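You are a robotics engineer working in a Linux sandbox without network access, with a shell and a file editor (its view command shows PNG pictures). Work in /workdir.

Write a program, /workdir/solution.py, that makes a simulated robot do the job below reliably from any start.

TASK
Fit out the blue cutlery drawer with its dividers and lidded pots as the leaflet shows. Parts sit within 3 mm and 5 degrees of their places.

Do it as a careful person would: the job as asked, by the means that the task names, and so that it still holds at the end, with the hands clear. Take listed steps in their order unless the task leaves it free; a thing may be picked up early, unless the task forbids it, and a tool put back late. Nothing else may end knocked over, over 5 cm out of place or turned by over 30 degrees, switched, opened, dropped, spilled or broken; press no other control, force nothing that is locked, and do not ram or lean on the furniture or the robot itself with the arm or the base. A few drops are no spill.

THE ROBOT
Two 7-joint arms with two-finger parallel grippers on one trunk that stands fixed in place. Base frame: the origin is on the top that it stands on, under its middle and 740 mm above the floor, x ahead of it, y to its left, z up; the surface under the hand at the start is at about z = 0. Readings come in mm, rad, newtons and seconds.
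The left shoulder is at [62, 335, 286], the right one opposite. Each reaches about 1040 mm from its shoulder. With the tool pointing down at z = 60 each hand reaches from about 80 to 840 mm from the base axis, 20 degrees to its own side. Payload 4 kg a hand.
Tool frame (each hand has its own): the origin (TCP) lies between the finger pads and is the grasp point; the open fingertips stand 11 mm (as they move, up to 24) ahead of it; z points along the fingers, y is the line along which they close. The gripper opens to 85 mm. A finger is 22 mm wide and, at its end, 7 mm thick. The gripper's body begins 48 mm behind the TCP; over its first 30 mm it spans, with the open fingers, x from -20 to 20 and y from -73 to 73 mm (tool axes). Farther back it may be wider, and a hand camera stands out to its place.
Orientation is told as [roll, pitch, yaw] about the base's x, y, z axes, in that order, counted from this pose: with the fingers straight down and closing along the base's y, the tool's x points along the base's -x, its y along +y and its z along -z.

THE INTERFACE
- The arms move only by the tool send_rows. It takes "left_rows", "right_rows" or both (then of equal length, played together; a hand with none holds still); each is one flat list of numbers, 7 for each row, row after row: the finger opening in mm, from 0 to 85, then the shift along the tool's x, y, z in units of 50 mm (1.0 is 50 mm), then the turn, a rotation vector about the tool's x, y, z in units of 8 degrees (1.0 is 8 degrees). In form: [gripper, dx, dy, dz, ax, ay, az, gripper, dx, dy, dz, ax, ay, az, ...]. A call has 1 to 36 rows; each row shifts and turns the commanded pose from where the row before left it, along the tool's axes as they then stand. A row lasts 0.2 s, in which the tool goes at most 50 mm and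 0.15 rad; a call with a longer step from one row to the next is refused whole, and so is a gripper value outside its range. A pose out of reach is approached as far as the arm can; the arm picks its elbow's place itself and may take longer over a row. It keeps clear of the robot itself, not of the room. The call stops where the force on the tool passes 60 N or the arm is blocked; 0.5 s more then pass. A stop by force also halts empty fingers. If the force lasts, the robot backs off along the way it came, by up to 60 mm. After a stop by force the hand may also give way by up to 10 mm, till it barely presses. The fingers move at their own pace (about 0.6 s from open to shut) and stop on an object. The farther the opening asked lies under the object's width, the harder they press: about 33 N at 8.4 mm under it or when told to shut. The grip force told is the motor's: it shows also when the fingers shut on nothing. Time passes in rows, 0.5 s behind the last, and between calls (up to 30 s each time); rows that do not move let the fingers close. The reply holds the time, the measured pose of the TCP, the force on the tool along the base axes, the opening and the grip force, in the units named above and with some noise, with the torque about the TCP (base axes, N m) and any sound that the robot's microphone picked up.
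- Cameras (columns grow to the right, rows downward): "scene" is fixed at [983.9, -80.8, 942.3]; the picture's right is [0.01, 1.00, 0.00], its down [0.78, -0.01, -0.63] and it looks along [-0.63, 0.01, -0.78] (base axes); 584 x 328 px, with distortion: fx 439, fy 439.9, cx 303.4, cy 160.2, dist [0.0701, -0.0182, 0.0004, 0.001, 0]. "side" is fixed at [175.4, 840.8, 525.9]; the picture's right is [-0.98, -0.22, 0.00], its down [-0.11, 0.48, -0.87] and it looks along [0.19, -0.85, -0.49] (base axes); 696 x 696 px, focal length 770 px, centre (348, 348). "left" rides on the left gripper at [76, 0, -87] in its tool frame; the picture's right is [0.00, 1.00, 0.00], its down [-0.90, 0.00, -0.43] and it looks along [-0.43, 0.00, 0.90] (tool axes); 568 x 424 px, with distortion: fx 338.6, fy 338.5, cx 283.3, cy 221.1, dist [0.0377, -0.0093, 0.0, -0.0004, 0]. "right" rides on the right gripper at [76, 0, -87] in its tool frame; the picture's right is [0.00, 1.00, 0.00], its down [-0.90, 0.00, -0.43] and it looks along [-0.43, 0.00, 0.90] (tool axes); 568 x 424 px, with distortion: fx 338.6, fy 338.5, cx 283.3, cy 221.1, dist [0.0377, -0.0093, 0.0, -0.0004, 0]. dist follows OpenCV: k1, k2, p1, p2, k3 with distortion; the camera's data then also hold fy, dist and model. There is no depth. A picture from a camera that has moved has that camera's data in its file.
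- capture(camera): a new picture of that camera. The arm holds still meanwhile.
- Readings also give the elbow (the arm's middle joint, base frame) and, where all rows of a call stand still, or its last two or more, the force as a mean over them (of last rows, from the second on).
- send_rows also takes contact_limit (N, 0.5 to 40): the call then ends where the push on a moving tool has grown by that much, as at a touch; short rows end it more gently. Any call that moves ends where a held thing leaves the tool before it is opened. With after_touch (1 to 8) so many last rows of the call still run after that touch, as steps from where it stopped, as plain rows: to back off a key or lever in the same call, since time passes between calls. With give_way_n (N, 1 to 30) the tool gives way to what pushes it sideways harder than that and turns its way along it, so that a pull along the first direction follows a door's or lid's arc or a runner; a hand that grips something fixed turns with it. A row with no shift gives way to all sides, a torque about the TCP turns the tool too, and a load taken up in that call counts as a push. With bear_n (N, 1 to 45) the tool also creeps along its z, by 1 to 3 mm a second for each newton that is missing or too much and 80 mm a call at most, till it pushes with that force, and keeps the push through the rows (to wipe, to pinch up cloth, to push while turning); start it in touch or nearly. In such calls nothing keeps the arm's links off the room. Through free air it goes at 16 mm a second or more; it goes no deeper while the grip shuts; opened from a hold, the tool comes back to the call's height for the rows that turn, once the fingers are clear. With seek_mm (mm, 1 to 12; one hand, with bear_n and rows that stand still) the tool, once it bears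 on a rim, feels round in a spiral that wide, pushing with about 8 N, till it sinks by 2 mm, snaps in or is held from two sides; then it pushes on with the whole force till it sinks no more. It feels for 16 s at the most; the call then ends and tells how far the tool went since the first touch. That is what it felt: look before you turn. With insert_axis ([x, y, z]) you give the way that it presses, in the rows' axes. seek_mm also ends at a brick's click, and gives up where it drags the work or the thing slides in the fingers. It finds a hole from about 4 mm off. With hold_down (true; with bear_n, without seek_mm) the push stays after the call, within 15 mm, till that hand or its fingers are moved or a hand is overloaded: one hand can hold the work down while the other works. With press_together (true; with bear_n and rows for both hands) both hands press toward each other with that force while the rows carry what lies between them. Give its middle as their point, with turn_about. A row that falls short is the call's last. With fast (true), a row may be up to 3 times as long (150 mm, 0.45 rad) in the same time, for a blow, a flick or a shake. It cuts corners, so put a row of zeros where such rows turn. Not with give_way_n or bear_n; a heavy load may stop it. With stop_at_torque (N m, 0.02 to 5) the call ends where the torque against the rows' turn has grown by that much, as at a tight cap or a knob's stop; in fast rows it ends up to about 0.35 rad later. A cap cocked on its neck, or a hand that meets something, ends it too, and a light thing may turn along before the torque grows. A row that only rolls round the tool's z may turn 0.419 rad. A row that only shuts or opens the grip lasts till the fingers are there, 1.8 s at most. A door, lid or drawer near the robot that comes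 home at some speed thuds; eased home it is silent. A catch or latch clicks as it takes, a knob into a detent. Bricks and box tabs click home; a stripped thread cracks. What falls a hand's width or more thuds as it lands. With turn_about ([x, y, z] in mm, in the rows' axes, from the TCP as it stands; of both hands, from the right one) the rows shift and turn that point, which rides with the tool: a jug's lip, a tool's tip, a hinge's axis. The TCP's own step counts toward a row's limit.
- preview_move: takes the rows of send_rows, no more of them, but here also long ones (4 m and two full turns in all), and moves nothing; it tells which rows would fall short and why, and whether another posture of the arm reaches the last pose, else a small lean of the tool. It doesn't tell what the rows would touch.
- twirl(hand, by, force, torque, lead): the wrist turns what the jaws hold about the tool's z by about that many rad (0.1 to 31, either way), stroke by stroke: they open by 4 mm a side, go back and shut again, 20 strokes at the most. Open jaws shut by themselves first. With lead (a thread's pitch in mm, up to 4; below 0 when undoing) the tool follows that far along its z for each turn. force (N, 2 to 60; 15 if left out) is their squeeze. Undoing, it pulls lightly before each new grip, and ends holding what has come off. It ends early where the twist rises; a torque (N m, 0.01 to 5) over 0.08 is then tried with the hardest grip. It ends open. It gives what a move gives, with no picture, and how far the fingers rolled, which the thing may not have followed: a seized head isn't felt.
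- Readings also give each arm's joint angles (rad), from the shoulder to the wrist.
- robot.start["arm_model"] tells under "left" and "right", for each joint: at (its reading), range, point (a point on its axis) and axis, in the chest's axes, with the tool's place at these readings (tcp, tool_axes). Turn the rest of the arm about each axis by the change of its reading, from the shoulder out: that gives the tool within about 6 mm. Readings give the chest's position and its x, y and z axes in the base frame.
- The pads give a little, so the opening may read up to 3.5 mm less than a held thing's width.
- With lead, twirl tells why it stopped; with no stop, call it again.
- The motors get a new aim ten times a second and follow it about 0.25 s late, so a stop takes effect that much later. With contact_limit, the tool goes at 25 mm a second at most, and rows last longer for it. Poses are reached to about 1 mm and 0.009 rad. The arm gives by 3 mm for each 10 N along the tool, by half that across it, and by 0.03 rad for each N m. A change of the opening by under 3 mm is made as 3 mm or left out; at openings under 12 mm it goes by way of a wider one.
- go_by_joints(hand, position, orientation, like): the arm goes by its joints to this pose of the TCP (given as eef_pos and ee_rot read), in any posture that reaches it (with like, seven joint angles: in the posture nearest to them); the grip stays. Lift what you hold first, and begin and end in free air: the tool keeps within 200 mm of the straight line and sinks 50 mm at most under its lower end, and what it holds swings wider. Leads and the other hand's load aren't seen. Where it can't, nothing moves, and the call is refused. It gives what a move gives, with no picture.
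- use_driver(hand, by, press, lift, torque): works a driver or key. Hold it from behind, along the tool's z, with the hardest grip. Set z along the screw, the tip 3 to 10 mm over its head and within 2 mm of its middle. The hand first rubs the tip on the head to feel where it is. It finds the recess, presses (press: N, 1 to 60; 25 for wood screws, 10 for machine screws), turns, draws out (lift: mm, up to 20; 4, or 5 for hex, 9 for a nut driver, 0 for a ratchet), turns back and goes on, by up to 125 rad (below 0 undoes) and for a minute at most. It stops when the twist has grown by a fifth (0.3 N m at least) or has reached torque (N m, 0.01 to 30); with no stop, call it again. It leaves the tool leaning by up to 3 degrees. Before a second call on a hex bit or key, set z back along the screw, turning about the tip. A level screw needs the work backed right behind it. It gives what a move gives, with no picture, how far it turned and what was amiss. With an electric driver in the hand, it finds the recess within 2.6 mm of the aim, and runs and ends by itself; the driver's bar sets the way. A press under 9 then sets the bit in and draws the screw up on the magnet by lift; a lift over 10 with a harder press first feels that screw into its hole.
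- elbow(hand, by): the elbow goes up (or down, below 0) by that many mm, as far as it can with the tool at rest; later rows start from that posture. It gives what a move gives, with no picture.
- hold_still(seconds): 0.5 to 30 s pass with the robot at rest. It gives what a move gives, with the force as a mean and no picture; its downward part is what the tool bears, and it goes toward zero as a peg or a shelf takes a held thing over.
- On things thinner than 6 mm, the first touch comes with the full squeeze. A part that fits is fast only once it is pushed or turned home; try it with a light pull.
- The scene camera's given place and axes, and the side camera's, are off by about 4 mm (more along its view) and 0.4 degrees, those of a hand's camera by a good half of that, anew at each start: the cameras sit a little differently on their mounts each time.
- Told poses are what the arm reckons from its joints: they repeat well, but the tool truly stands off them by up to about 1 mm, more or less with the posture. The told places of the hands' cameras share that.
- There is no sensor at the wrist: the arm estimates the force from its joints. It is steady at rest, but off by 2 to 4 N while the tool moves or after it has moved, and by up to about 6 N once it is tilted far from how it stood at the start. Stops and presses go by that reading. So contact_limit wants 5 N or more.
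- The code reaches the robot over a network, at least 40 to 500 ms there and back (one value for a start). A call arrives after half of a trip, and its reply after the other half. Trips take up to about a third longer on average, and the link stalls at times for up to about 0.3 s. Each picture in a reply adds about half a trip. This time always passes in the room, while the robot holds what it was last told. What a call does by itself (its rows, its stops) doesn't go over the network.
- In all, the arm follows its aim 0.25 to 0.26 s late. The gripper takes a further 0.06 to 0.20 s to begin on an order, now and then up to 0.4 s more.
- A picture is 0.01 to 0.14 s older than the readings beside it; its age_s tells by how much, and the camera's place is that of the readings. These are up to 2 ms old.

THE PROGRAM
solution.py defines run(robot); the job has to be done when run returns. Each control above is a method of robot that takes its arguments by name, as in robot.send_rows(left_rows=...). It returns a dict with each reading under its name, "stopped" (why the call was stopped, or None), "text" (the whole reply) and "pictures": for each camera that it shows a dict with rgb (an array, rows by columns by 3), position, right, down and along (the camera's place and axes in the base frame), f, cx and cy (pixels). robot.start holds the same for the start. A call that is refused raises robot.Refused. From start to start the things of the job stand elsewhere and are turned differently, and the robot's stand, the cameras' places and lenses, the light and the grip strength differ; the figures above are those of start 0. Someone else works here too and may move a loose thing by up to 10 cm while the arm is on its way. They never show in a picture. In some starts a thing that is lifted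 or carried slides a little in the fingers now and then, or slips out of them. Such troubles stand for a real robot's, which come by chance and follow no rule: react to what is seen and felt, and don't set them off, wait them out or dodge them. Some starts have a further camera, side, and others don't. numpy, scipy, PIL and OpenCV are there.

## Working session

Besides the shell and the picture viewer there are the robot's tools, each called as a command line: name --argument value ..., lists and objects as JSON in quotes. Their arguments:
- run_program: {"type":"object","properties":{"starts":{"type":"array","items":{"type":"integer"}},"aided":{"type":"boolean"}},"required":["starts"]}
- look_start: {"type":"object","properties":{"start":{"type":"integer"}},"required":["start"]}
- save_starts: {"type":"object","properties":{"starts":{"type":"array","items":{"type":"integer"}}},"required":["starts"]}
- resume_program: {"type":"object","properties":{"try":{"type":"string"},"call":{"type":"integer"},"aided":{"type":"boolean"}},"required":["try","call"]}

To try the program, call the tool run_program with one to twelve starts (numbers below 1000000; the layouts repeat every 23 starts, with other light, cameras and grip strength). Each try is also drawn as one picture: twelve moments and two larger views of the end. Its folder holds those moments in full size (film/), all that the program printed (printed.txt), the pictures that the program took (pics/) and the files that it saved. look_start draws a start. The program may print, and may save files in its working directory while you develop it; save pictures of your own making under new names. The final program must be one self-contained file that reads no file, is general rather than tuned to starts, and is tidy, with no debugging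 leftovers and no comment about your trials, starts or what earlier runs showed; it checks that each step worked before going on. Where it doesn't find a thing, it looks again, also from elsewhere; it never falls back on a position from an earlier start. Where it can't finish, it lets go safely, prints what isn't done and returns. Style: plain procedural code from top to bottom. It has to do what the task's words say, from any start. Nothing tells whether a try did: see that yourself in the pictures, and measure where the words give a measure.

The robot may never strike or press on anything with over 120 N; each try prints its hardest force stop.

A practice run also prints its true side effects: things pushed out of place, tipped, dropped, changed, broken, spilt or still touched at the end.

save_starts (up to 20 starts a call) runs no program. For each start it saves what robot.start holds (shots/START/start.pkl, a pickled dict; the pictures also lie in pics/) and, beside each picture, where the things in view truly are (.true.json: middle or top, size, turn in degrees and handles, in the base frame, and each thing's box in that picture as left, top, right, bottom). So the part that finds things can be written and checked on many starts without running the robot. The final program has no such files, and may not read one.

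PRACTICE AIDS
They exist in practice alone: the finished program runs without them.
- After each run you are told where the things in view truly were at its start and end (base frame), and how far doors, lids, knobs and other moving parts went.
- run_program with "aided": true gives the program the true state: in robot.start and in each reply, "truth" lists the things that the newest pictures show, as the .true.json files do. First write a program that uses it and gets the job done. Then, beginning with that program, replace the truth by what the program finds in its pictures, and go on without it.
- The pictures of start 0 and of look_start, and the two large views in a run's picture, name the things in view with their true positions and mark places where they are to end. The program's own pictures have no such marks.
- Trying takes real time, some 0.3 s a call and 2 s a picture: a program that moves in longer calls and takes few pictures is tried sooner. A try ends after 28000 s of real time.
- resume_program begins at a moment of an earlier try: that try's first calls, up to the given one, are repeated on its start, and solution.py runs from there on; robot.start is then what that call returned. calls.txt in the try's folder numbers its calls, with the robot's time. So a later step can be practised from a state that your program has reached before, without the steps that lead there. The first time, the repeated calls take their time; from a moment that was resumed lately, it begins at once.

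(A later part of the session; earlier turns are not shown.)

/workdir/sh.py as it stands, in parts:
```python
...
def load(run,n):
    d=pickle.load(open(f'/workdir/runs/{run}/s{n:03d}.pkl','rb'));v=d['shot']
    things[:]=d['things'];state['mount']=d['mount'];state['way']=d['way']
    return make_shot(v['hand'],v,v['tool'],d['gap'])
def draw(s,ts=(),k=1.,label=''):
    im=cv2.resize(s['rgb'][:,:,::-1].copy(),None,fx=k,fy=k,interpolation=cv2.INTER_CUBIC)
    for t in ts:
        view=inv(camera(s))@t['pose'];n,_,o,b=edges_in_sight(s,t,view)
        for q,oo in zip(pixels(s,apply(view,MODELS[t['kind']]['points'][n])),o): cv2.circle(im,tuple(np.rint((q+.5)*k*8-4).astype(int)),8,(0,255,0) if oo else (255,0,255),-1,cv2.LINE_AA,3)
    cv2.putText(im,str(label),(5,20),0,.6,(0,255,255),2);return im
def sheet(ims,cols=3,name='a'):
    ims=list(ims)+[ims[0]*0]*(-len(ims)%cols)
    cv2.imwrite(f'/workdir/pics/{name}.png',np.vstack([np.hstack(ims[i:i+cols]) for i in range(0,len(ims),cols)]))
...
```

```bash
cd /workdir; cat src/e_arm.py src/f_plan.py
```

```text
# ------------------------------------------------------------------ the arms

def call(control, **arguments):
    """Use one of the robot's controls, keep its readings, and tell why it stopped, if it did."""
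    reply = getattr(state['robot'], control)(**arguments)
    state['readings'] = reply
    return reply['stopped']


def tool(hand):
    readings = state['readings']
    return frame(readings[hand + '_eef_pos'], Rotation.from_euler('xyz', readings[hand + '_ee_rot']).as_matrix() @ FINGERS_DOWN)


def gap(hand):
    return state['readings'][hand + '_finger_gap']


def shoulder(hand):
    return np.array([*state['arms'][hand]['point'][0][:2], state['chest'][2, 3]])


def chain(hand, angles):
    """The tool's pose, and the joints' points and axes, at these joint angles."""
    arm, moved, points, axes = state['arms'][hand], state['chest'], [], []
    for point, axis, at, angle in zip(np.array(arm['point']), np.array(arm['axis']), arm['at'], angles):
        points.append(apply(moved, point))
        axes.append(moved[:3, :3] @ axis)
        turned = spin(axis / norm(axis) * (angle - at))
        moved = moved @ frame(point - turned @ point, turned)
    return moved @ frame(arm['tcp'], np.array(arm['tool_axes']).T), np.array(points), np.array(axes)


def wrist(pose):
    return apply(pose, (0, 0, -310))


def posture(hand, pose):
    """Joint angles that reach the pose with the elbow up and well within range, or None."""
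    out = wrist(pose) - shoulder(hand)
    if not 252 < norm(out) < 715:
        return None
    up, bearing = np.sign(state['arms'][hand]['axis'][0][2]), np.arctan2(out[1], out[0])
    angles = np.array([up * bearing, .6, 0, 1.6, 0, 1, up * ((heading(pose) - bearing + np.pi) % (2 * np.pi) - np.pi)])
    for _ in range(30):
        reached, points, axes = chain(hand, angles)
        error = np.append((pose - reached)[:3, 3] / 300, reached[:3, :3] @ turn_between(reached, pose))
        if norm(error) < 1e-3:
            limits = np.array(state['arms'][hand]['range'])[:, 1] - [.3, .2, .2, .02, 1.4, .15, .3]
            return angles if (np.abs(angles) < limits).all() and angles[5] > .15 else None
        slopes = np.vstack([np.cross(axes, reached[:3, 3] - points).T / 300, axes.T]) * [1, 1, 0, 1, 1, 1, 1]
        step = slopes.T @ np.linalg.solve(slopes @ slopes.T + 1e-4 * np.eye(6), error)
        angles += step * min(1, .5 / np.abs(step).max())
    return None


def send(hand, rows, **options):
    for first in range(0, len(rows), 36):
        numbers = [float(number) for row in rows[first:first + 36] for number in row]
        stopped = call('send_rows', **{hand + '_rows': numbers}, **options)
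        if stopped:
            return stopped
    return None


def rows_for(hand, move, step):
    """Rows that shift the tool by this vector (base frame), in steps of at most so many mm."""
    count = int(max(1, np.ceil(norm(move) / step)))
    return [[state['opening'][hand], *(move @ tool(hand)[:3, :3] / count / 50), 0, 0, 0]] * count


def shift(hand, move, step=25., **options):
    """Move straight without turning; tells why the move stopped, if it did."""
    return send(hand, rows_for(hand, np.asarray(move, float), step), **options)


def glide(hand, goal, step=25., **options):
    return shift(hand, (goal - tool(hand))[:3, 3], step, **options)


def jaws(hand, opening):
    state['opening'][hand] = opening
    send(hand, [[opening, 0, 0, 0, 0, 0, 0]])


def rise(hand, height):
    if tool(hand)[2, 3] < height - 5 and glide(hand, at_height(tool(hand), height)):
        raise Trouble('the hand was stopped on its way up')


def swing(hand, goal, angles=None):
    """Go through free air to a pose, by the joints, with the elbow up."""
    angles = posture(hand, goal) if angles is None else np.array(angles)
    if angles is None:
        raise Trouble('a pose is out of reach')
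    orientation = Rotation.from_matrix(goal[:3, :3] @ FINGERS_DOWN).as_euler('xyz')
    try:
        stopped = call('go_by_joints', hand=hand, position=goal[:3, 3].tolist(),
                       orientation=orientation.tolist(), like=angles.tolist())
    except state['robot'].Refused as refusal:
        raise Trouble('the arm found no way') from refusal
    if stopped:
        raise Trouble('the hand was stopped on its way')


def settle(hand, goal):
    """Come to a near pose as closely as the joints' friction allows."""
    aim = goal
    for _ in range(4):
        swing(hand, aim, state['readings'][hand + '_joint angles'])
        error = inv(tool(hand)) @ goal
        if norm(error[:3, 3]) < .45 and norm(turn_between(tool(hand), goal)) < .003:
            return
        aim = aim @ nudge(.5 * np.append(error[:3, 3], turn_between(tool(hand), goal)))


def park(hand):
    """Take the hand up and out to its own side."""
    if not state['parked'][hand]:
        rise(hand, TRAVEL_HEIGHT)
        side = np.sign(shoulder(hand)[1])
        swing(hand, tool_pose(*(shoulder(hand)[:2] + [250, side * 220]), 330, side * 40))
        state['parked'][hand] = True


def travel(hand, goal):
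    """Go to a pose over everything on the table, with the other hand out of the way."""
    park(HANDS[hand == 'left'])
    state['parked'][hand] = False
    rise(hand, TRAVEL_HEIGHT)
    swing(hand, at_height(goal, max(goal[2, 3], TRAVEL_HEIGHT)))
    if goal[2, 3] < TRAVEL_HEIGHT and glide(hand, goal):
        raise Trouble('the hand was stopped on its way down')


def look(hand):
    picture = state['robot'].capture(camera=hand)['pictures'][hand]
    return make_shot(hand, picture, tool(hand), gap(hand))


def look_from(hand, pose):
    travel(hand, pose)
    send(hand, [[state['opening'][hand], 0, 0, 0, 0, 0, 0]])
    return look(hand)


# ------------------------------------------------------------------ choosing a grip

def grip_on(kind, turn, lean):
    """The tool's pose in a part's frame, when it holds the part from above."""
    grip = tool_pose(0, 0, 0, turn, lean)
    along, slant = grip[:3, 2], np.radians(lean)
    middle = KINDS[kind]['tips'] + 11 * abs(np.sin(slant)) + 7 * np.cos(slant)
    grip[:3, 3] = (0, 0, middle) - (tip_ahead(KINDS[kind]['width']) - 7) * along
    return grip


def hand_points(opening):
    """Points all over the hand, its camera and the wrist, in the tool's frame."""
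    boxes = [*finger_boxes(opening), [(-38, 38), (-45, 45), (-150, -55)], [(50, 105), (-40, 40), (-125, -70)],
             [(-42, 42), (-42, 42), (-330, -150)]]
    grids = [np.meshgrid(*(np.linspace(low, high, int((high - low) / 14) + 2) for low, high in box)) for box in boxes]
    return np.vstack([np.stack(grid, -1).reshape(-1, 3) for grid in grids])


def clearance(pose, kind, but):
    """The least distance between the table, a column or a known thing and a hand that takes or leaves a part."""
    points = apply(pose, np.vstack([hand_points(KINDS[kind]['opening']), hand_points(KINDS[kind]['width'])]))
    least = min(points[:, 2].min(), *(norm(points[:, :2] - shoulder(hand)[:2], axis=1).min() - 50 for hand in HANDS))
    points = points[points[:, 2] < 125]
    for thing in things:
        if thing is not but and distance(thing['pose'], pose) < 400 and len(points):
            local, boxes = apply(inv(thing['pose']), points)[:, None], MODELS[thing['kind']]['boxes']
            least = min(least, norm(np.maximum(np.maximum(boxes[:, :, 0] - local, local - boxes[:, :, 1]), 0), axis=2).min())
    return least


def within_reach(hand, pose):
    """Whether the arm can go straight up from the pose, clear of the trunk and the other arm."""
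    line = np.linspace(shoulder(hand), wrist(pose), 25)[:, :2]
    other = shoulder(HANDS[hand == 'left'])[:2]
    return (norm(line - state['chest'][:2, 3], axis=1).min() > 85 and norm(line - other, axis=1).min() > 190
            and posture(hand, pose) is not None and posture(hand, at_height(pose, TRAVEL_HEIGHT)) is not None)


def awkwardness(hand, pose):
    """A cost for poses near the limits of the arm's reach and of its wrist's roll."""
    low, high = wrist(pose) - shoulder(hand), wrist(at_height(pose, TRAVEL_HEIGHT)) - shoulder(hand)
    if norm(low) < 252 or norm(high) > 715:
        return np.inf
    roll = abs((heading(pose) - np.arctan2(low[1], low[0]) + np.pi) % (2 * np.pi) - np.pi)
    return .3 * max(0, 265 - norm(low)) + .2 * max(0, norm(high) - 670) + 1.5 * roll ** 2


def choose_grip(thing, places):
    """The best way to take a part to one of the places: hand, grip, and the part's pose there."""
    kind, ways = thing['kind'], []
    turns = range(0, 360, {'lid': 15, 'pot': 90}.get(kind, 180))
    leans = range(-20, 21, 5) if 'divider' in kind else range(-36, 25, 4)
    for hand, turn, lean in itertools.product(HANDS, turns, leans):
        grip = grip_on(kind, turn, lean)
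        cost = abs(lean) + awkwardness(hand, thing['pose'] @ grip) + 15 * thing['failed'].count((hand, turn))
        if cost < np.inf:
            ways += [(cost + awkwardness(hand, goal @ grip) + rank, hand, turn, grip, place, goal)
                     for rank, place in enumerate(places) for goal in same_poses(thing, place)]
    best, best_cost = None, np.inf
    for cost, hand, turn, grip, place, goal in sorted(ways, key=lambda way: way[0]):
        if cost >= best_cost:
            break
        if within_reach(hand, thing['pose'] @ grip) and within_reach(hand, goal @ grip):
            room = clearance(thing['pose'] @ grip, kind, thing)
            cost += 2 * max(0, 12 - room)
            if room > 3 and cost < best_cost and clearance(goal @ grip, kind, thing) > 1.5:
                best, best_cost = dict(hand=hand, turn=turn, grip=grip, goal=goal), cost
    return best
```

```bash
cd /workdir; cat src/g_job.py src/z_dev.py sh.py lay.py off.py t10.py; nproc; free -g
```

```text
# ------------------------------------------------------------------ looking round

def find_drawer():
    for view in ((340, -20, 380, 0, 15), (300, 60, 400, -20, 20), (340, -120, 380, -45, 10)):
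        shot, found = look_from('left', tool_pose(*view)), []
        for pose, quarter in itertools.product(outline_spots([shot], 'drawer', (180, 520, -250, 200), 2), range(4)):
            drawer = dict(kind='drawer', pose=pose @ flat(0, 0, quarter * np.pi / 2), home=True)
            drawer['pose'] = fit([shot], drawer, (8, 8, 8, .01, .01, .05), capture=8)[0]
            found.append((likeness(shot, drawer) or 0, drawer))
        value, drawer = max(found, key=lambda pair: pair[0], default=(0, None))
        if value > .75:
            drawer['pose'] = flat(*drawer['pose'][:2, 3], heading(drawer['pose']))
            things.insert(0, drawer)
            return
    raise Trouble('the drawer is not in sight')


def calibrate(hand):
    """Look at the drawer from all round to learn how the hand's camera sits on its mount."""
    drawer, side = things[0], np.sign(shoulder(hand)[1])
    x, y = drawer['pose'][:2, 3]
    views = [(0, 0, 300, -90, 0), (-60, -60, 220, -140, 10), (60, -60, 220, -45, 10), (60, 60, 220, 45, 10),
             (70, 70, 110, 90, 0), (-70, 70, 110, 0, 0), (-70, 70, 370, 0, 0)]
    shots = [look_from(hand, tool_pose(x + dx, y + dy * side, z, turn * side, lean)) for dx, dy, z, turn, lean in views]
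    drawer['pose'], correction = fit(shots, drawer, (10, 10, 0, 0, 0, .03), capture=9,
                                     mount_spread=(3, 3, 5, .007, .007, .007))
    state['mount'][hand] = state['mount'][hand] @ correction
    if overall_likeness(shots, drawer) < .7:
        raise Trouble('the drawer could not be measured')


def survey(hand):
    """Look for the parts on this hand's side of the drawer."""
    if hand == 'left':
        shots = [look_from(hand, tool_pose(*view)) for view in ((340, 330, 330, 0, 12), (340, 300, 300, -90, 5))]
        search(shots, ['cross divider', 'long divider'], (150, 500, 150, 550))
    else:
        shots = [look_from(hand, tool_pose(*view)) for view in
                 ((200, -140, 380, 55, 0), (470, -330, 380, 0, 15), (420, -520, 380, 0, 15), (270, -470, 380, -35, 0))]
        for kind in ('pot', 'short divider', 'lid'):
            search(shots, [kind], (-60, 680, -680, -150))


# ------------------------------------------------------------------ taking a part and putting it in

def confirm(thing, shot, spread=ON_TABLE):
    thing['pose'] = fit([shot], thing, spread)[0]
    value = likeness(shot, thing)
    if value is not None and value < .55:
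        raise Trouble('the %s is not where it was' % thing['kind'])


def see_drawer(shot, spread, capture):
    """Measure the drawer anew; what is in it goes with it."""
    drawer = things[0]
    change = fit([shot], drawer, spread, capture=capture)[0] @ inv(drawer['pose'])
    for thing in things:
        if thing['home']:
            thing['pose'] = change @ thing['pose']


def see_held(thing, way, shot):
    """Measure how the part sits in the fingers."""
    thing['pose'] = shot['tool'] @ way['held']
    pivot = frame(shot['tool'][:3, 3], (thing['pose'] @ flat(0, 0, np.radians(way['turn'])))[:3, :3])
    spread = (0, 1, 0, 0, 0, .003) if 'divider' in thing['kind'] else (1, 1, .3, .003, .003, .02 if thing['kind'] == 'lid' else .003)
    thing['pose'] = fit([shot], thing, spread, pivot, capture=2)[0]
    way['held'] = inv(shot['tool']) @ thing['pose']


def take(thing, way):
    hand, kind = way['hand'], KINDS[thing['kind']]
    jaws(hand, kind['opening'])
    confirm(thing, look_from(hand, raised(thing['pose'] @ way['grip'], 90)))
    glide(hand, raised(thing['pose'] @ way['grip'], 50))
    settle(hand, raised(thing['pose'] @ way['grip'], 45))
    if glide(hand, thing['pose'] @ way['grip'], 3, contact_limit=10):
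        raise Trouble('the fingers met something')
    confirm(thing, look(hand), (1.5, 1.5, .2, .001, .001, .01))
    glide(hand, thing['pose'] @ way['grip'])
    jaws(hand, 0)
    if abs(gap(hand) - kind['width']) > 3:
        raise Trouble('the fingers missed it')
    moved = way['grip'] @ inv(tool(hand)) @ at_height(thing['pose'], 0)
    along = flat(0, 0, np.radians(way['turn']))
    moved = inv(along) @ moved @ along
    way['held'] = inv(way['grip']) @ along @ nudge([moved[0, 3], 0, moved[2, 3], 0, turn_between(np.eye(4), moved)[1], 0]) @ inv(along)
    see_held(thing, way, look(hand))
    if shift(hand, (0, 0, 40), 8):
        raise Trouble('it could not be lifted')


def put(thing, way, rim):
    hand, place = way['hand'], inv(things[0]['pose']) @ way['goal']

    def over(height):
        return raised(things[0]['pose'] @ place, height) @ inv(way['held'])

    depth = rim - place[2, 3]
    shot = look_from(hand, over(160))
    see_held(thing, way, shot)
    see_drawer(shot, (3, 3, 0, 0, 0, .01), 4)
    if glide(hand, over(depth + 15)):
        raise Trouble('stopped')
    shot = look(hand)
    see_held(thing, way, shot)
    see_drawer(shot, (.5, .5, 0, 0, 0, .001), 1.5)
    settle(hand, over(depth + 6))
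    note('aim', inv(things[0]['pose'] @ place) @ tool(hand) @ way['held'])
    stopped = shift(hand, (0, 0, -11), 1, contact_limit=5)
    note('entry', inv(things[0]['pose'] @ place) @ tool(hand) @ way['held'])
    if stopped:
        o = state['opening'][hand]
        for dy, n in ((.5, 4), (-.5, 8), (.5, 4)):
            send(hand, [[o, 0, dy / 50, 0, 0, 0, 0]] * n)
        note('swept', inv(things[0]['pose'] @ place) @ tool(hand) @ way['held'])
    stopped = shift(hand, (0, 0, over(-3)[2, 3] - tool(hand)[2, 3]), 2, contact_limit=8)
    note('down', inv(things[0]['pose'] @ place) @ tool(hand) @ way['held'])
    look(hand)
    jaws(hand, KINDS[thing['kind']]['opening'])
    shift(hand, (0, 0, 110))
    thing['pose'], thing['home'] = things[0]['pose'] @ place, True
    shot = look(hand)
    confirm(thing, shot, (1, 1, 3, .01, .02, .005))
    note('final %.2f' % (likeness(shot, thing) or -1), inv(things[0]['pose'] @ place) @ thing['pose'])
    thing['pose'] = things[0]['pose'] @ place


def run(robot):
    start = robot.start
    state.update(robot=robot, readings=start, arms=start['arm_model'], chest=frame(start['chest position']),
                 mount=dict.fromkeys(HANDS, np.eye(4)), opening=dict.fromkeys(HANDS, 85), parked=dict.fromkeys(HANDS, False))
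    things.clear()
    find_drawer()
    for hand in HANDS:
        calibrate(hand)
        survey(hand)
    for kind, places, height, rim in STEPS:
        for x, y, turn in places:
            place = things[0]['pose'] @ flat(x, y, np.radians(turn), height)
            for thing in things:
                if thing['kind'] == kind and not thing['home']:
                    way = choose_grip(thing, [place])
                    if way:
                        break
            if not way:
                raise Trouble('no way')
            take(thing, way)
            put(thing, way, rim)
    for hand in HANDS:
        park(hand)


# ---- development logging
import pickle, time, traceback
np.set_printoptions(precision=2, suppress=True, linewidth=200, legacy='1.25')
_log = open('log.txt', 'w')
_n = [0]
def log(*a): print(*a, file=_log, flush=True)
def six(p): return '[%.2f %.2f %.2f | %.1f %.1f %.1f]' % (*p[:3, 3], *(1e3 * turn_between(np.eye(4), p)))
def note(name, p=None): log('  ##', name, six(p) if p is not None else '')
_call = call
def call(control, **a):
    _n[0] += 1
    h = a.get('hand') or ('left' if 'left_rows' in a else 'right')
    try: s = _call(control, **a)
    except Exception as e:
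        log(_n[0], control, 'EXC', repr(e)[:300]); raise
    r = state['readings']
    opt = {k: v for k, v in a.items() if k not in ('hand', 'left_rows', 'right_rows', 'position', 'orientation', 'like')}
    extra = [l for l in r['text'].split('\n') if not l.startswith(('left_', 'right_', 'clock', 'chest', 'left h', 'right h'))]
    log(_n[0], r['clock'], h[0], control[:4], len(a.get(h + '_rows', [])) // 7, opt or '', r[h + '_eef_pos'], r[h + '_ee_rot'], 'F', r[h + '_force'], r[h + '_moment'], r[h + '_finger_gap'], r[h + '_finger_force'], ('STOP ' + s[:200]) if s else '', ' / '.join(e for e in extra if 'sound' in e.lower() or 'hear' in e.lower())[:200])
    return s
_look = look
def look(hand):
    _n[0] += 1
    s = _look(hand)
    log(_n[0], 'look', hand)
    pickle.dump(dict(shot={k: v for k, v in s.items() if k not in ('image', 'warmth', 'yellow', 'fingers')}, gap=gap(hand), things=things, mount=state['mount'], way=state.get('way')), open('s%03d.pkl' % _n[0], 'wb'))
    return s
_take = take
def take(thing, way):
    g = way['grip']; state['way'] = way
    log('==== take', thing['kind'], thing['pose'][:3, 3], '%.1f' % np.degrees(heading(thing['pose'])), way['hand'], way['turn'], 'lean %.0f' % np.degrees(np.arctan2(g[2, 0], -g[2, 2])), 'call', _n[0])
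    return _take(thing, way)
_see_held = see_held
def see_held(thing, way, shot):
    r = _see_held(thing, way, shot)
    note('held %.2f' % (likeness(shot, thing) or -1), way['grip'] @ way['held']); return r
_see_drawer = see_drawer
def see_drawer(shot, *a):
    p = things[0]['pose']; r = _see_drawer(shot, *a)
    note('drawer %.2f' % (likeness(shot, things[0]) or -1), inv(p) @ things[0]['pose']); return r
_confirm = confirm
def confirm(thing, shot, *a):
    p = thing['pose']
    try: return _confirm(thing, shot, *a)
    finally: note('confirm %.2f' % (likeness(shot, thing) or -1), inv(p) @ thing['pose'])
_ti = Trouble.__init__
def _init(self, *a): log('!!!! TROUBLE', *a); _ti(self, *a)
Trouble.__init__ = _init
_run = run
def run(robot):
    try: _run(robot)
    except Exception as e:
        log(traceback.format_exc()); print('CRASH', repr(e), _n[0])
        h = state['way']['hand']; p = tool(h)[:3, 3]; look(h); jaws(h, 85)
        for v in ((p[0] - 30, p[1], 380, 0, 15), (p[0] + 30, p[1], 330, -60 if h == 'left' else 60, 10)):
            try: look_from(h, tool_pose(*v))
            except Trouble: pass
import sys,pickle,time,glob
exec(''.join(open(f).read() for f in sorted(glob.glob('/workdir/src/[a-y]_*.py'))))
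_s=pickle.load(open('/workdir/shots/5/start.pkl','rb'));state.update(arms=_s['arm_model'],chest=frame(_s['chest position']))
np.set_printoptions(precision=2,suppress=True,linewidth=200,legacy='1.25')
def six(p): return '[%.2f %.2f %.2f | %.1f %.1f %.1f]' % (*p[:3, 3], *(1e3 * turn_between(np.eye(4), p)))
def load(run,n):
    d=pickle.load(open(f'/workdir/runs/{run}/s{n:03d}.pkl','rb'));v=d['shot']
    things[:]=d['things'];state['mount']=d['mount'];state['way']=d['way']
    return make_shot(v['hand'],v,v['tool'],d['gap'])
def draw(s,ts=(),k=1.,label=''):
    im=cv2.resize(s['rgb'][:,:,::-1].copy(),None,fx=k,fy=k,interpolation=cv2.INTER_CUBIC)
    for t in ts:
        view=inv(camera(s))@t['pose'];n,_,o,b=edges_in_sight(s,t,view)
        for q,oo in zip(pixels(s,apply(view,MODELS[t['kind']]['points'][n])),o): cv2.circle(im,tuple(np.rint((q+.5)*k*8-4).astype(int)),8,(0,255,0) if oo else (255,0,255),-1,cv2.LINE_AA,3)
    cv2.putText(im,str(label),(5,20),0,.6,(0,255,255),2);return im
def sheet(ims,cols=3,name='a'):
    ims=list(ims)+[ims[0]*0]*(-len(ims)%cols)
    cv2.imwrite(f'/workdir/pics/{name}.png',np.vstack([np.hstack(ims[i:i+cols]) for i in range(0,len(ims),cols)]))
if __name__=='__main__':
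    run=sys.argv[1];ov='-o' in sys.argv
    sheet([draw(load(run,int(n)),things if ov else (),1,n) for n in sys.argv[2:] if n[0]!='-'])
import json,glob,numpy as np,cv2
def layout(st):
    things={}
    for f in glob.glob(f'shots/{st}/pics/*.true.json'):
        for t in json.load(open(f))['things']: things[(t['name'],*t['centre'])]=t
    return list(things.values())
if __name__=='__main__':
    ims=[]
    for st in range(23):
        im=np.full((330,420,3),255,np.uint8)
        P=lambda x,y:(int((520-y)/3),int((850-x)/3))
        for t in layout(st):
            a=np.radians(t['yaw']);c,s=np.cos(a),np.sin(a);l,w=t['size'][0]/2,t['size'][1]/2
            q=np.array([P(t['centre'][0]+c*i*l-s*j*w,t['centre'][1]+s*i*l+c*j*w) for i,j in [(1,1),(1,-1),(-1,-1),(-1,1)]])
            col={'beech pot':(0,140,255),'walnut lid':(0,0,150),'leaflet':(0,160,0)}.get(t['name'],(0,0,0))
            cv2.polylines(im,[q],True,col,1,cv2.LINE_AA)
        for y in (330,-330): cv2.circle(im,P(60,y),15,(128,128,128),-1)
        cv2.circle(im,P(60,-330),79,(200,200,200),1);cv2.circle(im,P(60,330),243,(200,200,200),1);cv2.circle(im,P(0,0),12,(0,0,0),-1)
        cv2.putText(im,str(st),(5,20),0,.6,(0,0,0),2);cv2.rectangle(im,(0,0),(419,329),(0,0,0));ims.append(im)
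    ims.append(ims[0]*0)
    cv2.imwrite('pics/a.png',np.vstack([np.hstack(ims[i:i+4]) for i in range(0,24,4)]))
import sys,pickle,time
exec(''.join(open('src/'+f).read() for f in ['a_head.py','b_model.py','c_vision.py','d_find.py','e_arm.py','f_plan.py']))
_s=pickle.load(open('shots/5/start.pkl','rb'));state.update(arms=_s['arm_model'],chest=frame(_s['chest position']))
from lay import layout
np.set_printoptions(precision=2,suppress=True,linewidth=200,legacy='1.25')
NAME={'pot':'beech pot','lid':'walnut lid'}
STARTS=[3, 8, 13, 22, 28, 4, 23, 6, 10, 11, 14, 21]
def prep(st):
    d=pickle.load(open(f'runs/010_start{st}/survey.pkl','rb'))
    S={k:make_shot(v['hand'],v,v['tool'],g) for k,(v,g) in d.items()}
    L=layout(st%23);c=[t for t in L if 'drawer' in t['name']][0]['centre']
    state['mount']={h:np.eye(4) for h in HANDS};things[:]=[dict(kind='drawer',pose=flat(c[0]-25.5,c[1]))];d=things[0]
    for h in HANDS:
        d['pose'],state['mount'][h]=fit([S[f'c{h}{k}'] for k in range(5)],d,(10,10,.3,.001,.001,.03),capture=9,mount_spread=(3,3,5,.007,.007,.007))
    return S,L
from sh import *
import re
def parts(run):
    L=open(f'runs/{run}/log.txt').read().split('==== take ')[1:]
    for p in L:
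        looks=[int(m) for m in re.findall(r'^(\d+) look',p,re.M)]
        yield p.split(' [')[0],p.split('\n')[0].split('] ')[1],looks,p
def cur(s):
    w=state['way'];c=[t for t in things if t['kind']!='drawer']
    return min(c,key=lambda t:distance(t['pose'],s['tool']@inv(w['grip'])))
def flow(a,b,pts):
    def hp(s):
        g=np.log(s['rgb'].astype(np.float32).mean(2)+10);return cv2.GaussianBlur(g,(0,0),1)-cv2.GaussianBlur(g,(0,0),6)
    A,B=hp(a),hp(b);best=[]
    va=sample(A,pts[None])[0]
    for dy in np.arange(-40,40.1,.5):
        vb=sample(B,pts[None]+[0,dy])[0];best.append((np.corrcoef(va,vb)[0,1],dy))
    return max(best)
if __name__=='__main__':
  for run in sys.argv[1:]:
    out=[]
    for kind,head,looks,p in parts(run):
        if len(looks)<6: out.append(kind[:2]+' -');continue
        a=load(run,looks[2]);w=state['way'];pose=a['tool']@w['held'];top=KINDS[kind]['top']
        sg=1 if w['turn']==0 else -1
        if 'divider' in kind: P=np.array([(sg*x,y,top) for x in np.arange(14,31 if 'short' in kind else 80,.3) for y in np.arange(-3,3.1,.5)])
        elif kind=='lid': P=apply(flat(0,0,np.radians(w['turn'])),[(x,y,top) for x in np.arange(12,27,.5) for y in np.arange(-18,18.1,1)])
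        else: P=apply(flat(0,0,np.radians(w['turn'])),[(x,y,top) for x in np.arange(22,30,.3) for y in np.arange(-24,24.1,1)])
        pts=pixels(a,apply(inv(camera(a))@pose,P))
        out.append(kind[:2]+' '+' '.join('%.1f(%.0f)'%(r[1],r[0]*10) for r in [flow(a,load(run,n),pts) for n in looks[3:6]]))
    print(run[4:],' | '.join(out))
2
               total        used        free      shared  buff/cache   available
Mem:               3           0           3           0           0           3
Swap:              0           0           0
```

View /workdir/start0/pics/000_scene.png

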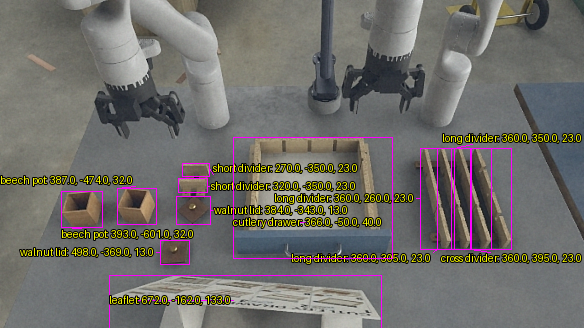

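```bash
cd /workdir; ls runs/013_start0 | tr '\n' ' '; echo; ls runs/013_start0/film; for s in 0 6 9 10 11 2; do echo "--- $s"; grep -n -B6 -A3 "left the tool\|TROUBLE" runs/013_start$s/log.txt | head -24 | cut -c1-230; ls runs/013_start$s/s*.pkl | tail -4 | tr '\n' ' '; done
```

```text
calls.txt film film.png log.txt pics printed.txt s004.pkl s007.pkl s010.pkl s013.pkl s016.pkl s020.pkl s025.pkl s029.pkl s032.pkl s035.pkl s039.pkl s042.pkl s045.pkl s048.pkl s052.pkl s057.pkl s061.pkl s064.pkl s067.pkl s070.pkl s073.pkl s079.pkl s086.pkl s089.pkl s095.pkl s097.pkl s101.pkl s104.pkl s110.pkl s117.pkl s120.pkl s126.pkl s128.pkl s135.pkl s138.pkl s144.pkl s149.pkl s152.pkl s158.pkl s160.pkl s167.pkl s170.pkl s176.pkl s183.pkl s186.pkl s192.pkl s194.pkl s201.pkl s204.pkl s210.pkl s214.pkl s217.pkl s223.pkl s225.pkl s232.pkl s235.pkl s242.pkl s249.pkl s252.pkl s258.pkl s260.pkl s267.pkl s270.pkl s276.pkl s283.pkl s286.pkl s291.pkl s293.pkl s300.pkl s303.pkl s309.pkl s316.pkl s319.pkl s324.pkl s326.pkl s333.pkl s336.pkl s342.pkl s349.pkl s352.pkl s357.pkl s359.pkl s366.pkl s369.pkl s375.pkl s380.pkl s383.pkl s387.pkl s391.pkl s394.pkl solution.py 
00_0s.png
01_34s.png
02_64s.png
03_110s.png
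04_138s.png
05_175s.png
06_218s.png
07_273s.png
08_343s.png
09_475s.png
10_589s.png
11_697s.png
--- 0
501-381 674.4 r send 1  [499.3, -370.7, 36.6] [0.002, 0.0, 2.929] F [0.8, 1.5, 1.1] [-0.19, 0.26, 0.08] 40.3 0.1  
502-382 675.9 r send 1  [499.3, -370.7, 36.5] [0.002, 0.0, 2.929] F [0.9, 1.5, 1.1] [-0.19, 0.27, 0.09] 15.1 32.8  
503-383 look right
504-  ## held 0.68 [-1.32 -0.19 -0.23 | -0.8 -1.3 83.3]
505-384 678.3 r send 5  [499.3, -370.4, 77.4] [0.002, 0.0, 2.929] F [-1.5, 0.5, -2.4] [-0.09, -0.23, 0.05] 15.1 32.1  
506-385 680.4 r send 6  [498.5, -370.3, 219.9] [0.0, 0.0, 2.93] F [-2.8, 0.9, -1.7] [-0.22, -0.39, 0.08] 14.9 33.1  
507:386 683.1 r go_b 0  [374.1, -151.9, 251.0] [0.002, 0.0, -2.522] F [-1.8, 0.6, 1.5] [-0.15, -0.21, 0.01] 0.0 22.4 STOP stopped (right hand): the held thing left the tool; the commanded pose is now the measured one heard: thud
508:!!!! TROUBLE the hand was stopped on its way
509-Traceback (most recent call last):
510-  File "solution.py", line 888, in run
511-    try: _run(robot)
runs/013_start0/s383.pkl runs/013_start0/s387.pkl runs/013_start0/s391.pkl runs/013_start0/s394.pkl --- 6
229-  ## confirm 0.94 [-0.35 0.02 -0.17 | 0.4 0.0 -0.0]
230-188 291.9 l send 1  [358.7, 353.9, 42.7] [-0.002, 0.005, 3.138] F [1.2, -0.9, -0.5] [0.0, 0.3, 0.16] 30.0 0.1  
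231-189 293.1 l send 1  [358.8, 353.9, 42.8] [-0.002, 0.005, 3.138] F [1.0, -0.7, -0.1] [-0.03, 0.23, 0.17] 9.2 35.9  
232-190 look left
233-  ## held 0.76 [-0.36 -0.68 0.48 | -0.0 4.2 -2.0]
234-191 294.8 l send 5  [358.5, 354.0, 82.6] [-0.002, 0.007, 3.138] F [0.6, 0.4, -1.5] [-0.31, 0.25, 0.03] 8.8 35.5  
235:192 296.5 l send 6  [358.7, 354.1, 220.1] [-0.003, 0.01, 3.138] F [0.2, -1.1, -0.1] [-0.04, 0.13, -0.08] 0.0 28.6 STOP stopped in row 6 (left hand): the held thing left the tool; the commanded pose is now the measured one hear
236:!!!! TROUBLE the hand was stopped on its way up
237-Traceback (most recent call last):
238-  File "solution.py", line 888, in run
239-    try: _run(robot)
runs/013_start6/s190.pkl runs/013_start6/s193.pkl runs/013_start6/s197.pkl runs/013_start6/s200.pkl --- 9
230-  ## confirm 0.90 [-0.22 -0.01 -0.20 | 0.1 -0.1 -0.9]
231-189 293.8 l send 1  [361.0, 253.3, 43.6] [0.002, 0.004, 3.138] F [-0.2, -0.1, 2.1] [0.14, -0.05, 0.05] 30.0 0.0  
232-190 295.0 l send 1  [360.9, 253.8, 43.5] [0.002, 0.004, 3.14] F [-0.8, 0.5, 1.7] [0.26, -0.18, 0.01] 8.9 30.6  
233-191 look left
234-  ## held 0.88 [-0.16 -1.51 -0.22 | -0.0 3.0 -1.2]
235-192 296.8 l send 5  [360.4, 253.2, 83.9] [0.003, 0.006, 3.138] F [-0.9, 0.0, -0.6] [0.09, -0.2, -0.23] 8.9 30.7  
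236:193 298.9 l send 6  [360.9, 252.5, 219.8] [0.002, 0.006, 3.138] F [-0.5, -0.7, 1.5] [0.15, -0.15, -0.15] 0.0 24.1 STOP stopped in row 6 (left hand): the held thing left the tool; the commanded pose is now the measured one hear
237:!!!! TROUBLE the hand was stopped on its way up
238-Traceback (most recent call last):
239-  File "solution.py", line 888, in run
240-    try: _run(robot)
runs/013_start9/s191.pkl runs/013_start9/s194.pkl runs/013_start9/s198.pkl runs/013_start9/s201.pkl --- 10
90-87 161.5 l send 1  [359.0, 394.4, 40.7] [-0.003, 0.007, 3.14] F [-0.6, 0.2, 0.5] [-0.07, -0.25, 0.08] 30.0 0.1  
91-88 162.6 l send 1  [359.0, 394.4, 40.7] [-0.003, 0.007, 3.131] F [-0.2, 0.0, 0.0] [-0.05, -0.23, 0.09] 9.2 41.7  
92-89 look left
93-  ## held 0.88 [-0.73 -0.47 0.59 | 0.0 7.4 2.5]
94-90 164.3 l send 5  [358.8, 394.6, 80.7] [-0.003, 0.007, 3.131] F [0.3, 0.7, -2.7] [-0.16, -0.04, 0.09] 9.2 41.5  
95-91 166.2 l send 6  [359.3, 394.9, 220.2] [-0.003, 0.007, 3.131] F [-0.6, 0.2, -2.3] [-0.27, -0.13, -0.05] 9.2 41.9  
96:92 169.9 l go_b 0  [298.4, -24.0, 221.6] [-0.003, 0.004, 1.674] F [0.2, 1.4, 0.0] [-0.16, -0.02, 0.05] 0.0 33.2 STOP stopped (left hand): the held thing left the tool; the commanded pose is now the measured one 
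97:!!!! TROUBLE the hand was stopped on its way
98-Traceback (most recent call last):
99-  File "solution.py", line 888, in run
100-    try: _run(robot)
runs/013_start10/s089.pkl runs/013_start10/s093.pkl runs/013_start10/s097.pkl runs/013_start10/s100.pkl --- 11
273-218 404.4 r send 1  [319.4, -399.9, 43.0] [-0.002, -0.003, 1.576] F [1.3, 0.0, 1.3] [0.02, 0.24, -0.08] 30.8 0.0  
274-219 405.8 r send 1  [319.4, -399.9, 43.0] [0.0, -0.003, 1.576] F [1.1, 0.2, 1.0] [-0.08, 0.23, -0.08] 8.8 42.0  
275-220 look right
276-  ## held 0.82 [-0.23 0.17 0.28 | 0.0 3.1 0.3]
277-221 408.3 r send 5  [319.1, -400.3, 83.2] [-0.002, -0.003, 1.576] F [-0.2, 1.5, -0.4] [-0.18, 0.0, -0.22] 8.8 41.6  
278-222 410.5 r send 6  [319.4, -399.7, 220.2] [-0.002, -0.003, 1.576] F [1.4, 0.3, 0.7] [0.01, 0.23, -0.32] 8.8 41.8  
279:223 413.2 r go_b 0  [346.5, -368.5, 222.2] [0.005, -0.002, 2.002] F [-1.0, 0.9, 1.0] [-0.13, -0.21, -0.11] 0.0 34.3 STOP stopped (right hand): the held thing left the tool; the commanded pose is now the measured one heard: thu
280:!!!! TROUBLE the hand was stopped on its way
281-Traceback (most recent call last):
282-  File "solution.py", line 888, in run
283-    try: _run(robot)
runs/013_start11/s220.pkl runs/013_start11/s224.pkl runs/013_start11/s228.pkl runs/013_start11/s231.pkl --- 2
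365-285 507.6 r go_b 0  [472.4, -464.5, 116.0] [0.008, -0.002, -3.019] F [0.7, 0.3, -0.9] [-0.14, 0.08, 0.01] 77.9 0.0  
366-286 508.7 r go_b 0  [472.0, -465.0, 116.3] [0.008, -0.002, -3.019] F [1.6, -0.5, -0.9] [-0.02, 0.19, -0.02] 77.9 0.1  
367-287 509.7 r go_b 0  [472.1, -465.0, 115.8] [0.009, -0.002, -3.011] F [0.6, 0.0, -0.4] [-0.09, 0.07, -0.09] 77.9 0.2  
368-288 510.8 r go_b 0  [472.1, -464.9, 115.8] [0.009, -0.002, -3.011] F [0.7, 0.1, -0.4] [-0.09, 0.07, -0.08] 77.9 0.1  
369-289 514.7 r send 15 {'contact_limit': 10} [472.3, -464.9, 71.5] [0.009, -0.002, -3.011] F [0.9, -0.9, -0.3] [0.04, 0.09, 0.07] 77.9 0.0  
370-290 look right
371:!!!! TROUBLE the pot is not where it was
372-  ## confirm 0.08 [-2.36 0.86 -0.00 | 0.1 -0.0 20.2]
373-Traceback (most recent call last):
374-  File "solution.py", line 888, in run
runs/013_start2/s290.pkl runs/013_start2/s291.pkl runs/013_start2/s296.pkl runs/013_start2/s299.pkl 
```

```bash
cd /workdir; cat > t14.py <<'E'
from sh import *
ims=[]
for run,ns in (('013_start0',(391,394)),('013_start6',(197,200)),('013_start9',(198,201)),('013_start10',(97,100)),('013_start11',(228,231)),('013_start2',(296,299))):
    for n in ns: ims.append(draw(load(run,n),(),1,f'{run} {n}'))
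sheet(ims,4)
E
python t14.py; cat runs/013_start0/printed.txt | head -30; ls runs/013_start0/pics | head; grep -c . runs/013_start0/calls.txt
```

```text
CRASH Trouble('the hand was stopped on its way') 386
000_left.json
000_left.png
000_right.json
000_right.png
000_scene.json
000_scene.png
000_side.json
000_side.png
006_left.json
006_left.png
394
```

View /workdir/pics/a.png

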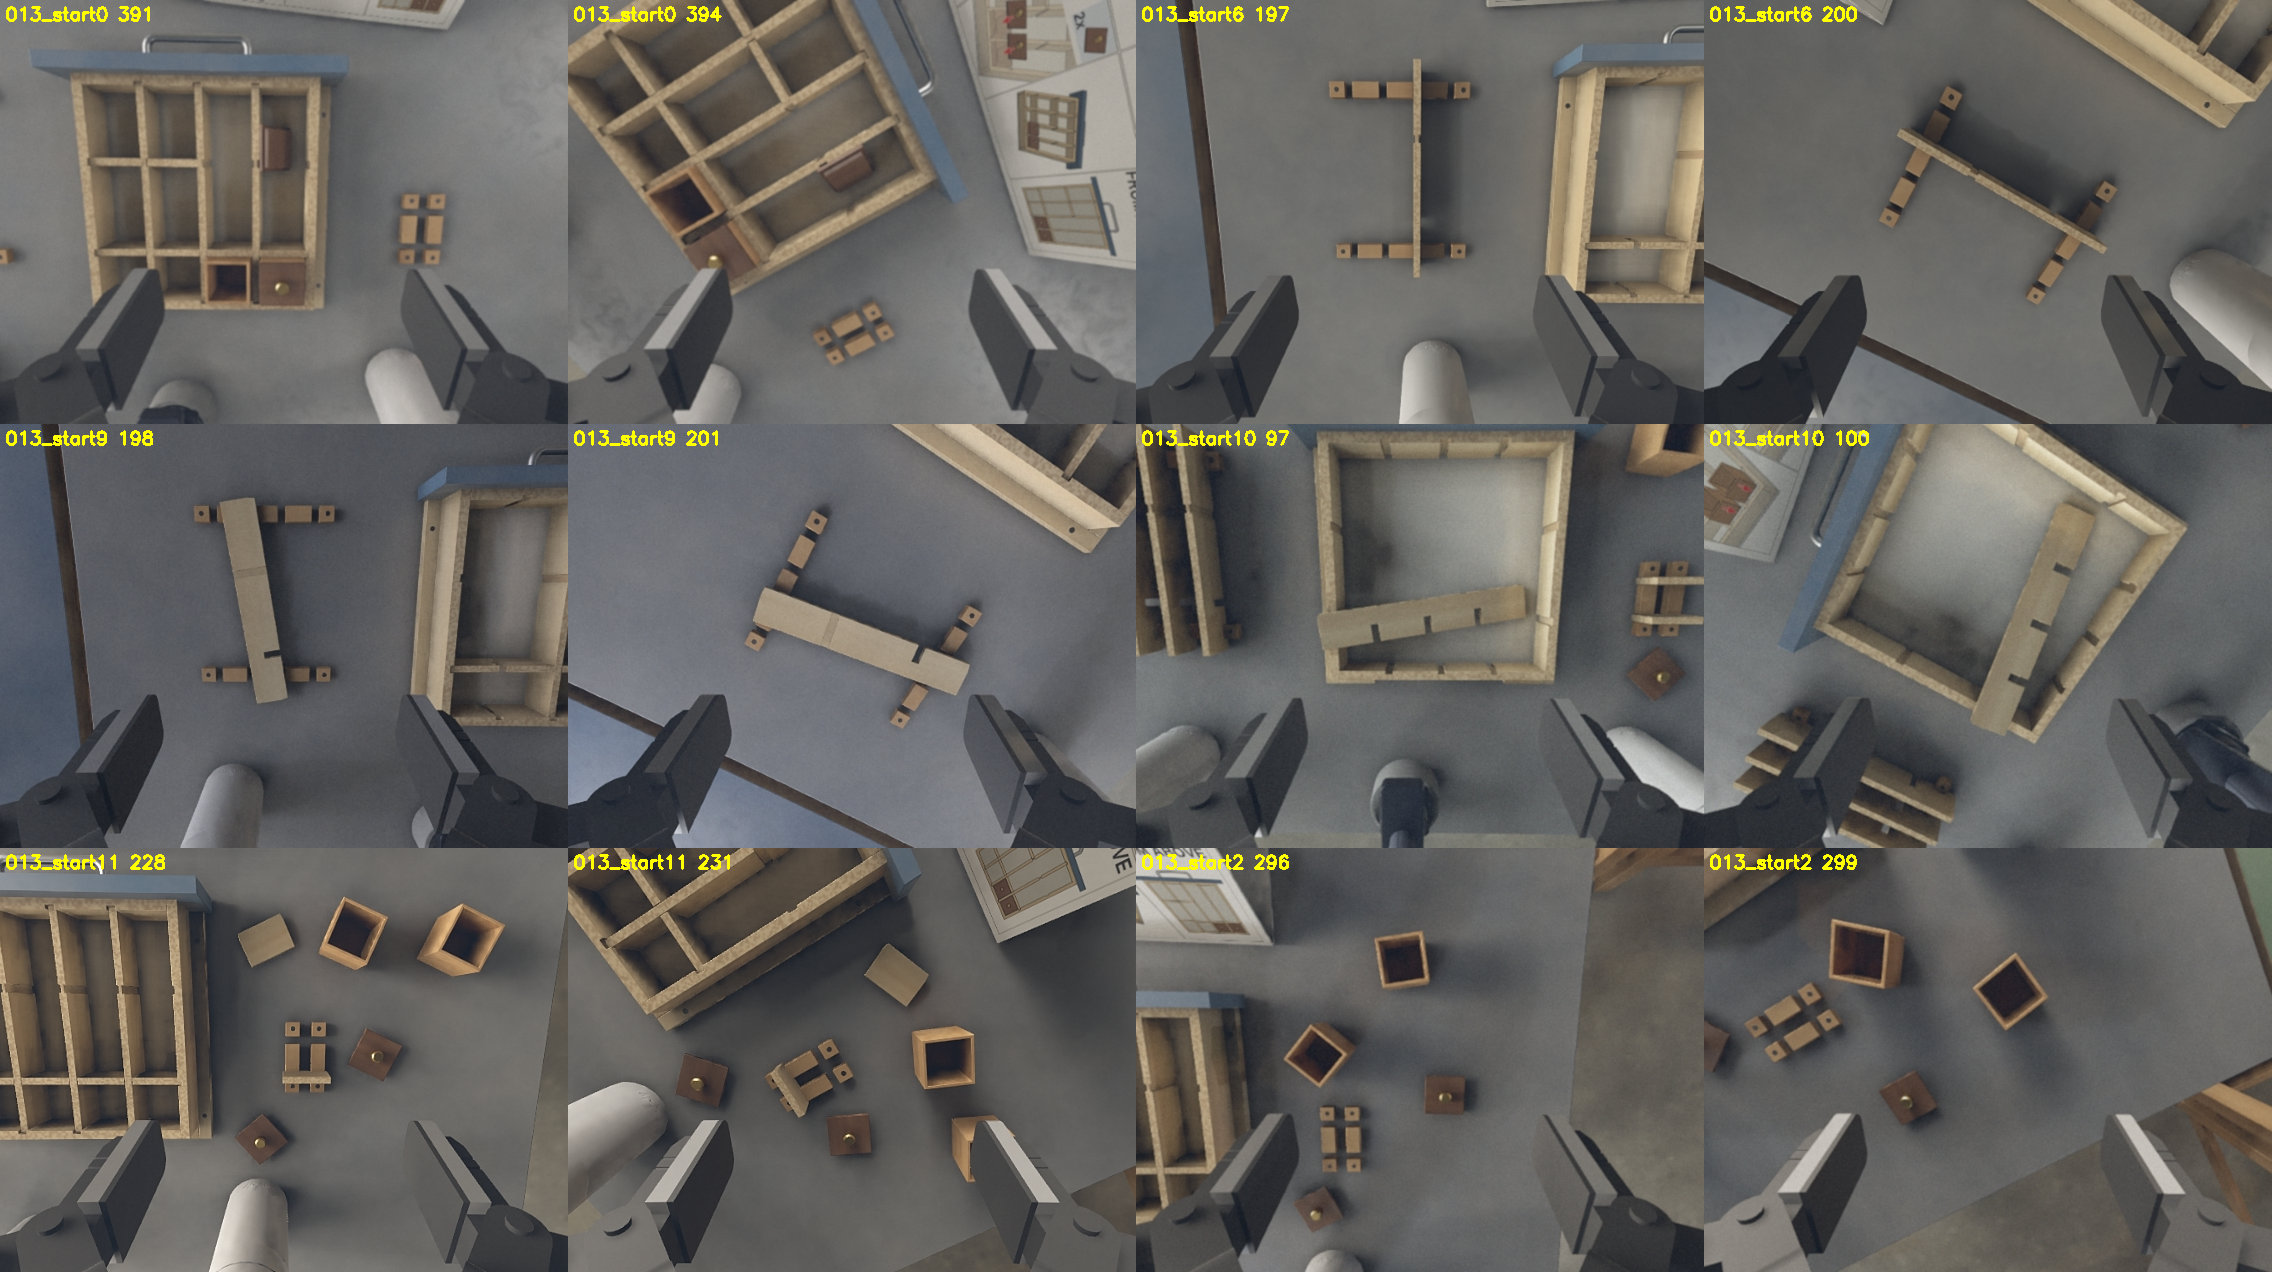

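```bash
cd /workdir; cat > t14.py <<'E'
from sh import *
def crop(run,n,c,r=50,k=5):
    s=load(run,n);im=s['rgb'][c[1]-r:c[1]+r,c[0]-r:c[0]+r,::-1];return cv2.resize(im,None,fx=k,fy=k,interpolation=cv2.INTER_CUBIC)
sheet([crop('013_start11',228,(266,92)),crop('013_start11',231,(328,126)),crop('013_start9',198,(240,100)),crop('013_start9',198,(268,250)),crop('013_start10',97,(360,180)),crop('013_start0',394,(275,170))],3)
E
python t14.py; python - <<'E'
import pickle
s=pickle.load(open('/workdir/shots/5/start.pkl','rb'))
for h in ('left','right'):
    a=s['arm_model'][h]; print(h,a['range'],a['point'],a['axis'],a['at'])
E
cat shots/5/pics/000_scene.true.json | head -c 1500
```

```text
left [[-3.05433, 3.05433], [-2.19911, 2.19911], [-3.05433, 3.05433], [0.03491, 2.53073], [-3.05433, 3.05433], [-2.04204, 2.04204], [-3.05433, 3.05433]] [[60.0, 330.0, -128.3], [62.8, 334.6, 0.0], [148.6, 289.4, 186.8], [226.9, 234.1, 374.2], [379.8, 92.5, 381.8], [459.5, 22.9, 385.4], [459.5, 22.7, 217.9]] [[0.0, 0.0, -1.0], [0.5227, 0.8525, 0.0], [0.3921, -0.2404, 0.888], [0.6565, 0.7493, -0.087], [0.7537, -0.6564, 0.0337], [0.6568, 0.7541, 0.0001], [0.0004, -0.0002, -1.0]] [0.54995, 0.47787, -0.19042, 1.06657, 0.08727, 1.60413, 2.42479]
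right [[-3.05433, 3.05433], [-2.19911, 2.19911], [-3.05433, 3.05433], [0.03491, 2.53073], [-3.05433, 3.05433], [-2.04204, 2.04204], [-3.05433, 3.05433]] [[60.0, -330.0, -128.3], [60.5, -335.4, 0.0], [154.7, -333.5, 188.3], [252.0, -320.4, 374.4], [415.5, -447.7, 351.3], [496.9, -514.7, 340.5], [497.3, -514.7, 173.1]] [[0.0, 0.0, 1.0], [-0.0877, 0.9961, 0.0], [-0.445, -0.0392, -0.8947], [0.5777, 0.7508, -0.3202], [-0.7671, 0.6335, 0.1014], [0.6368, 0.771, 0.0004], [-0.0016, 0.0009, 1.0]] [0.08779, 0.46304, 0.79919, 1.34303, -0.32812, 1.46747, -2.45201]
{"time_s": 0.0, "things": [{"name": "cross divider", "centre": [360.0, 395.0, 23.0], "size": [274.0, 9.0, 45.0], "yaw": 0.0, "tilt": 0, "foot_top_z": [0.0, 45.0], "box": [219, 69, 280, 98]}, {"name": "long divider", "centre": [360.0, 350.0, 23.0], "size": [276.0, 9.0, 45.0], "yaw": -180.0, "tilt": 0, "foot_top_z": [0.0, 45.0], "box": [223, 75, 285, 105]}, {"name": "long divider", "centre": [360.0, 305.0, 23.0], "size": [276.0, 9.0, 45.0], "yaw": -180.0, "tilt": 0, "foot_top_z": [0.0, 45.0], "box": [226, 84, 282, 113]}, {"name": "long divider", "centre": [360.0, 260.0, 23.0], "size": [276.0, 9.0, 45.0], "yaw": -180.0, "tilt": 0, "foot_top_z": [0.0, 45.0], "box": [230, 95, 276, 120]}, {"name": "short divider", "centre": [270.0, -350.0, 23.0], "size": [64.0, 9.0, 45.0], "yaw": -90.0, "tilt": 0, "foot_top_z": [0.0, 45.0], "box": [304, 226, 315, 248]}, {"name": "beech pot", "centre": [136.0, -432.0, 32.0], "size": [57.0, 57.0, 64.0], "yaw": 11.0, "tilt": 0, "foot_top_z": [0.0, 64.0], "box": [270, 259, 296, 291]}, {"name": "walnut lid", "centre": [481.0, -472.0, 13.0], "size": [57.0, 57.0, 26.0], "yaw": 25.0, "tilt": 0, "foot_top_z": [0.0, 26.0], "box": [371, 232, 395, 255]}, {"name": "short divider", "centre": [320.0, -350.0, 23.0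], "size": [64.0, 9.0, 45.0], "yaw": -90.0, "tilt": 0, "foot_top_z": [0.0, 45.0], "box": [317, 219, 329, 242]}, {"name": "beech pot", "centre": [493.0, -606.0, 32.0], "size": [57.0, 57.0, 64.0], "yaw": 34.0, "tilt": 0, "foot_top_z": [0.0, 64.0], "box": [3
```

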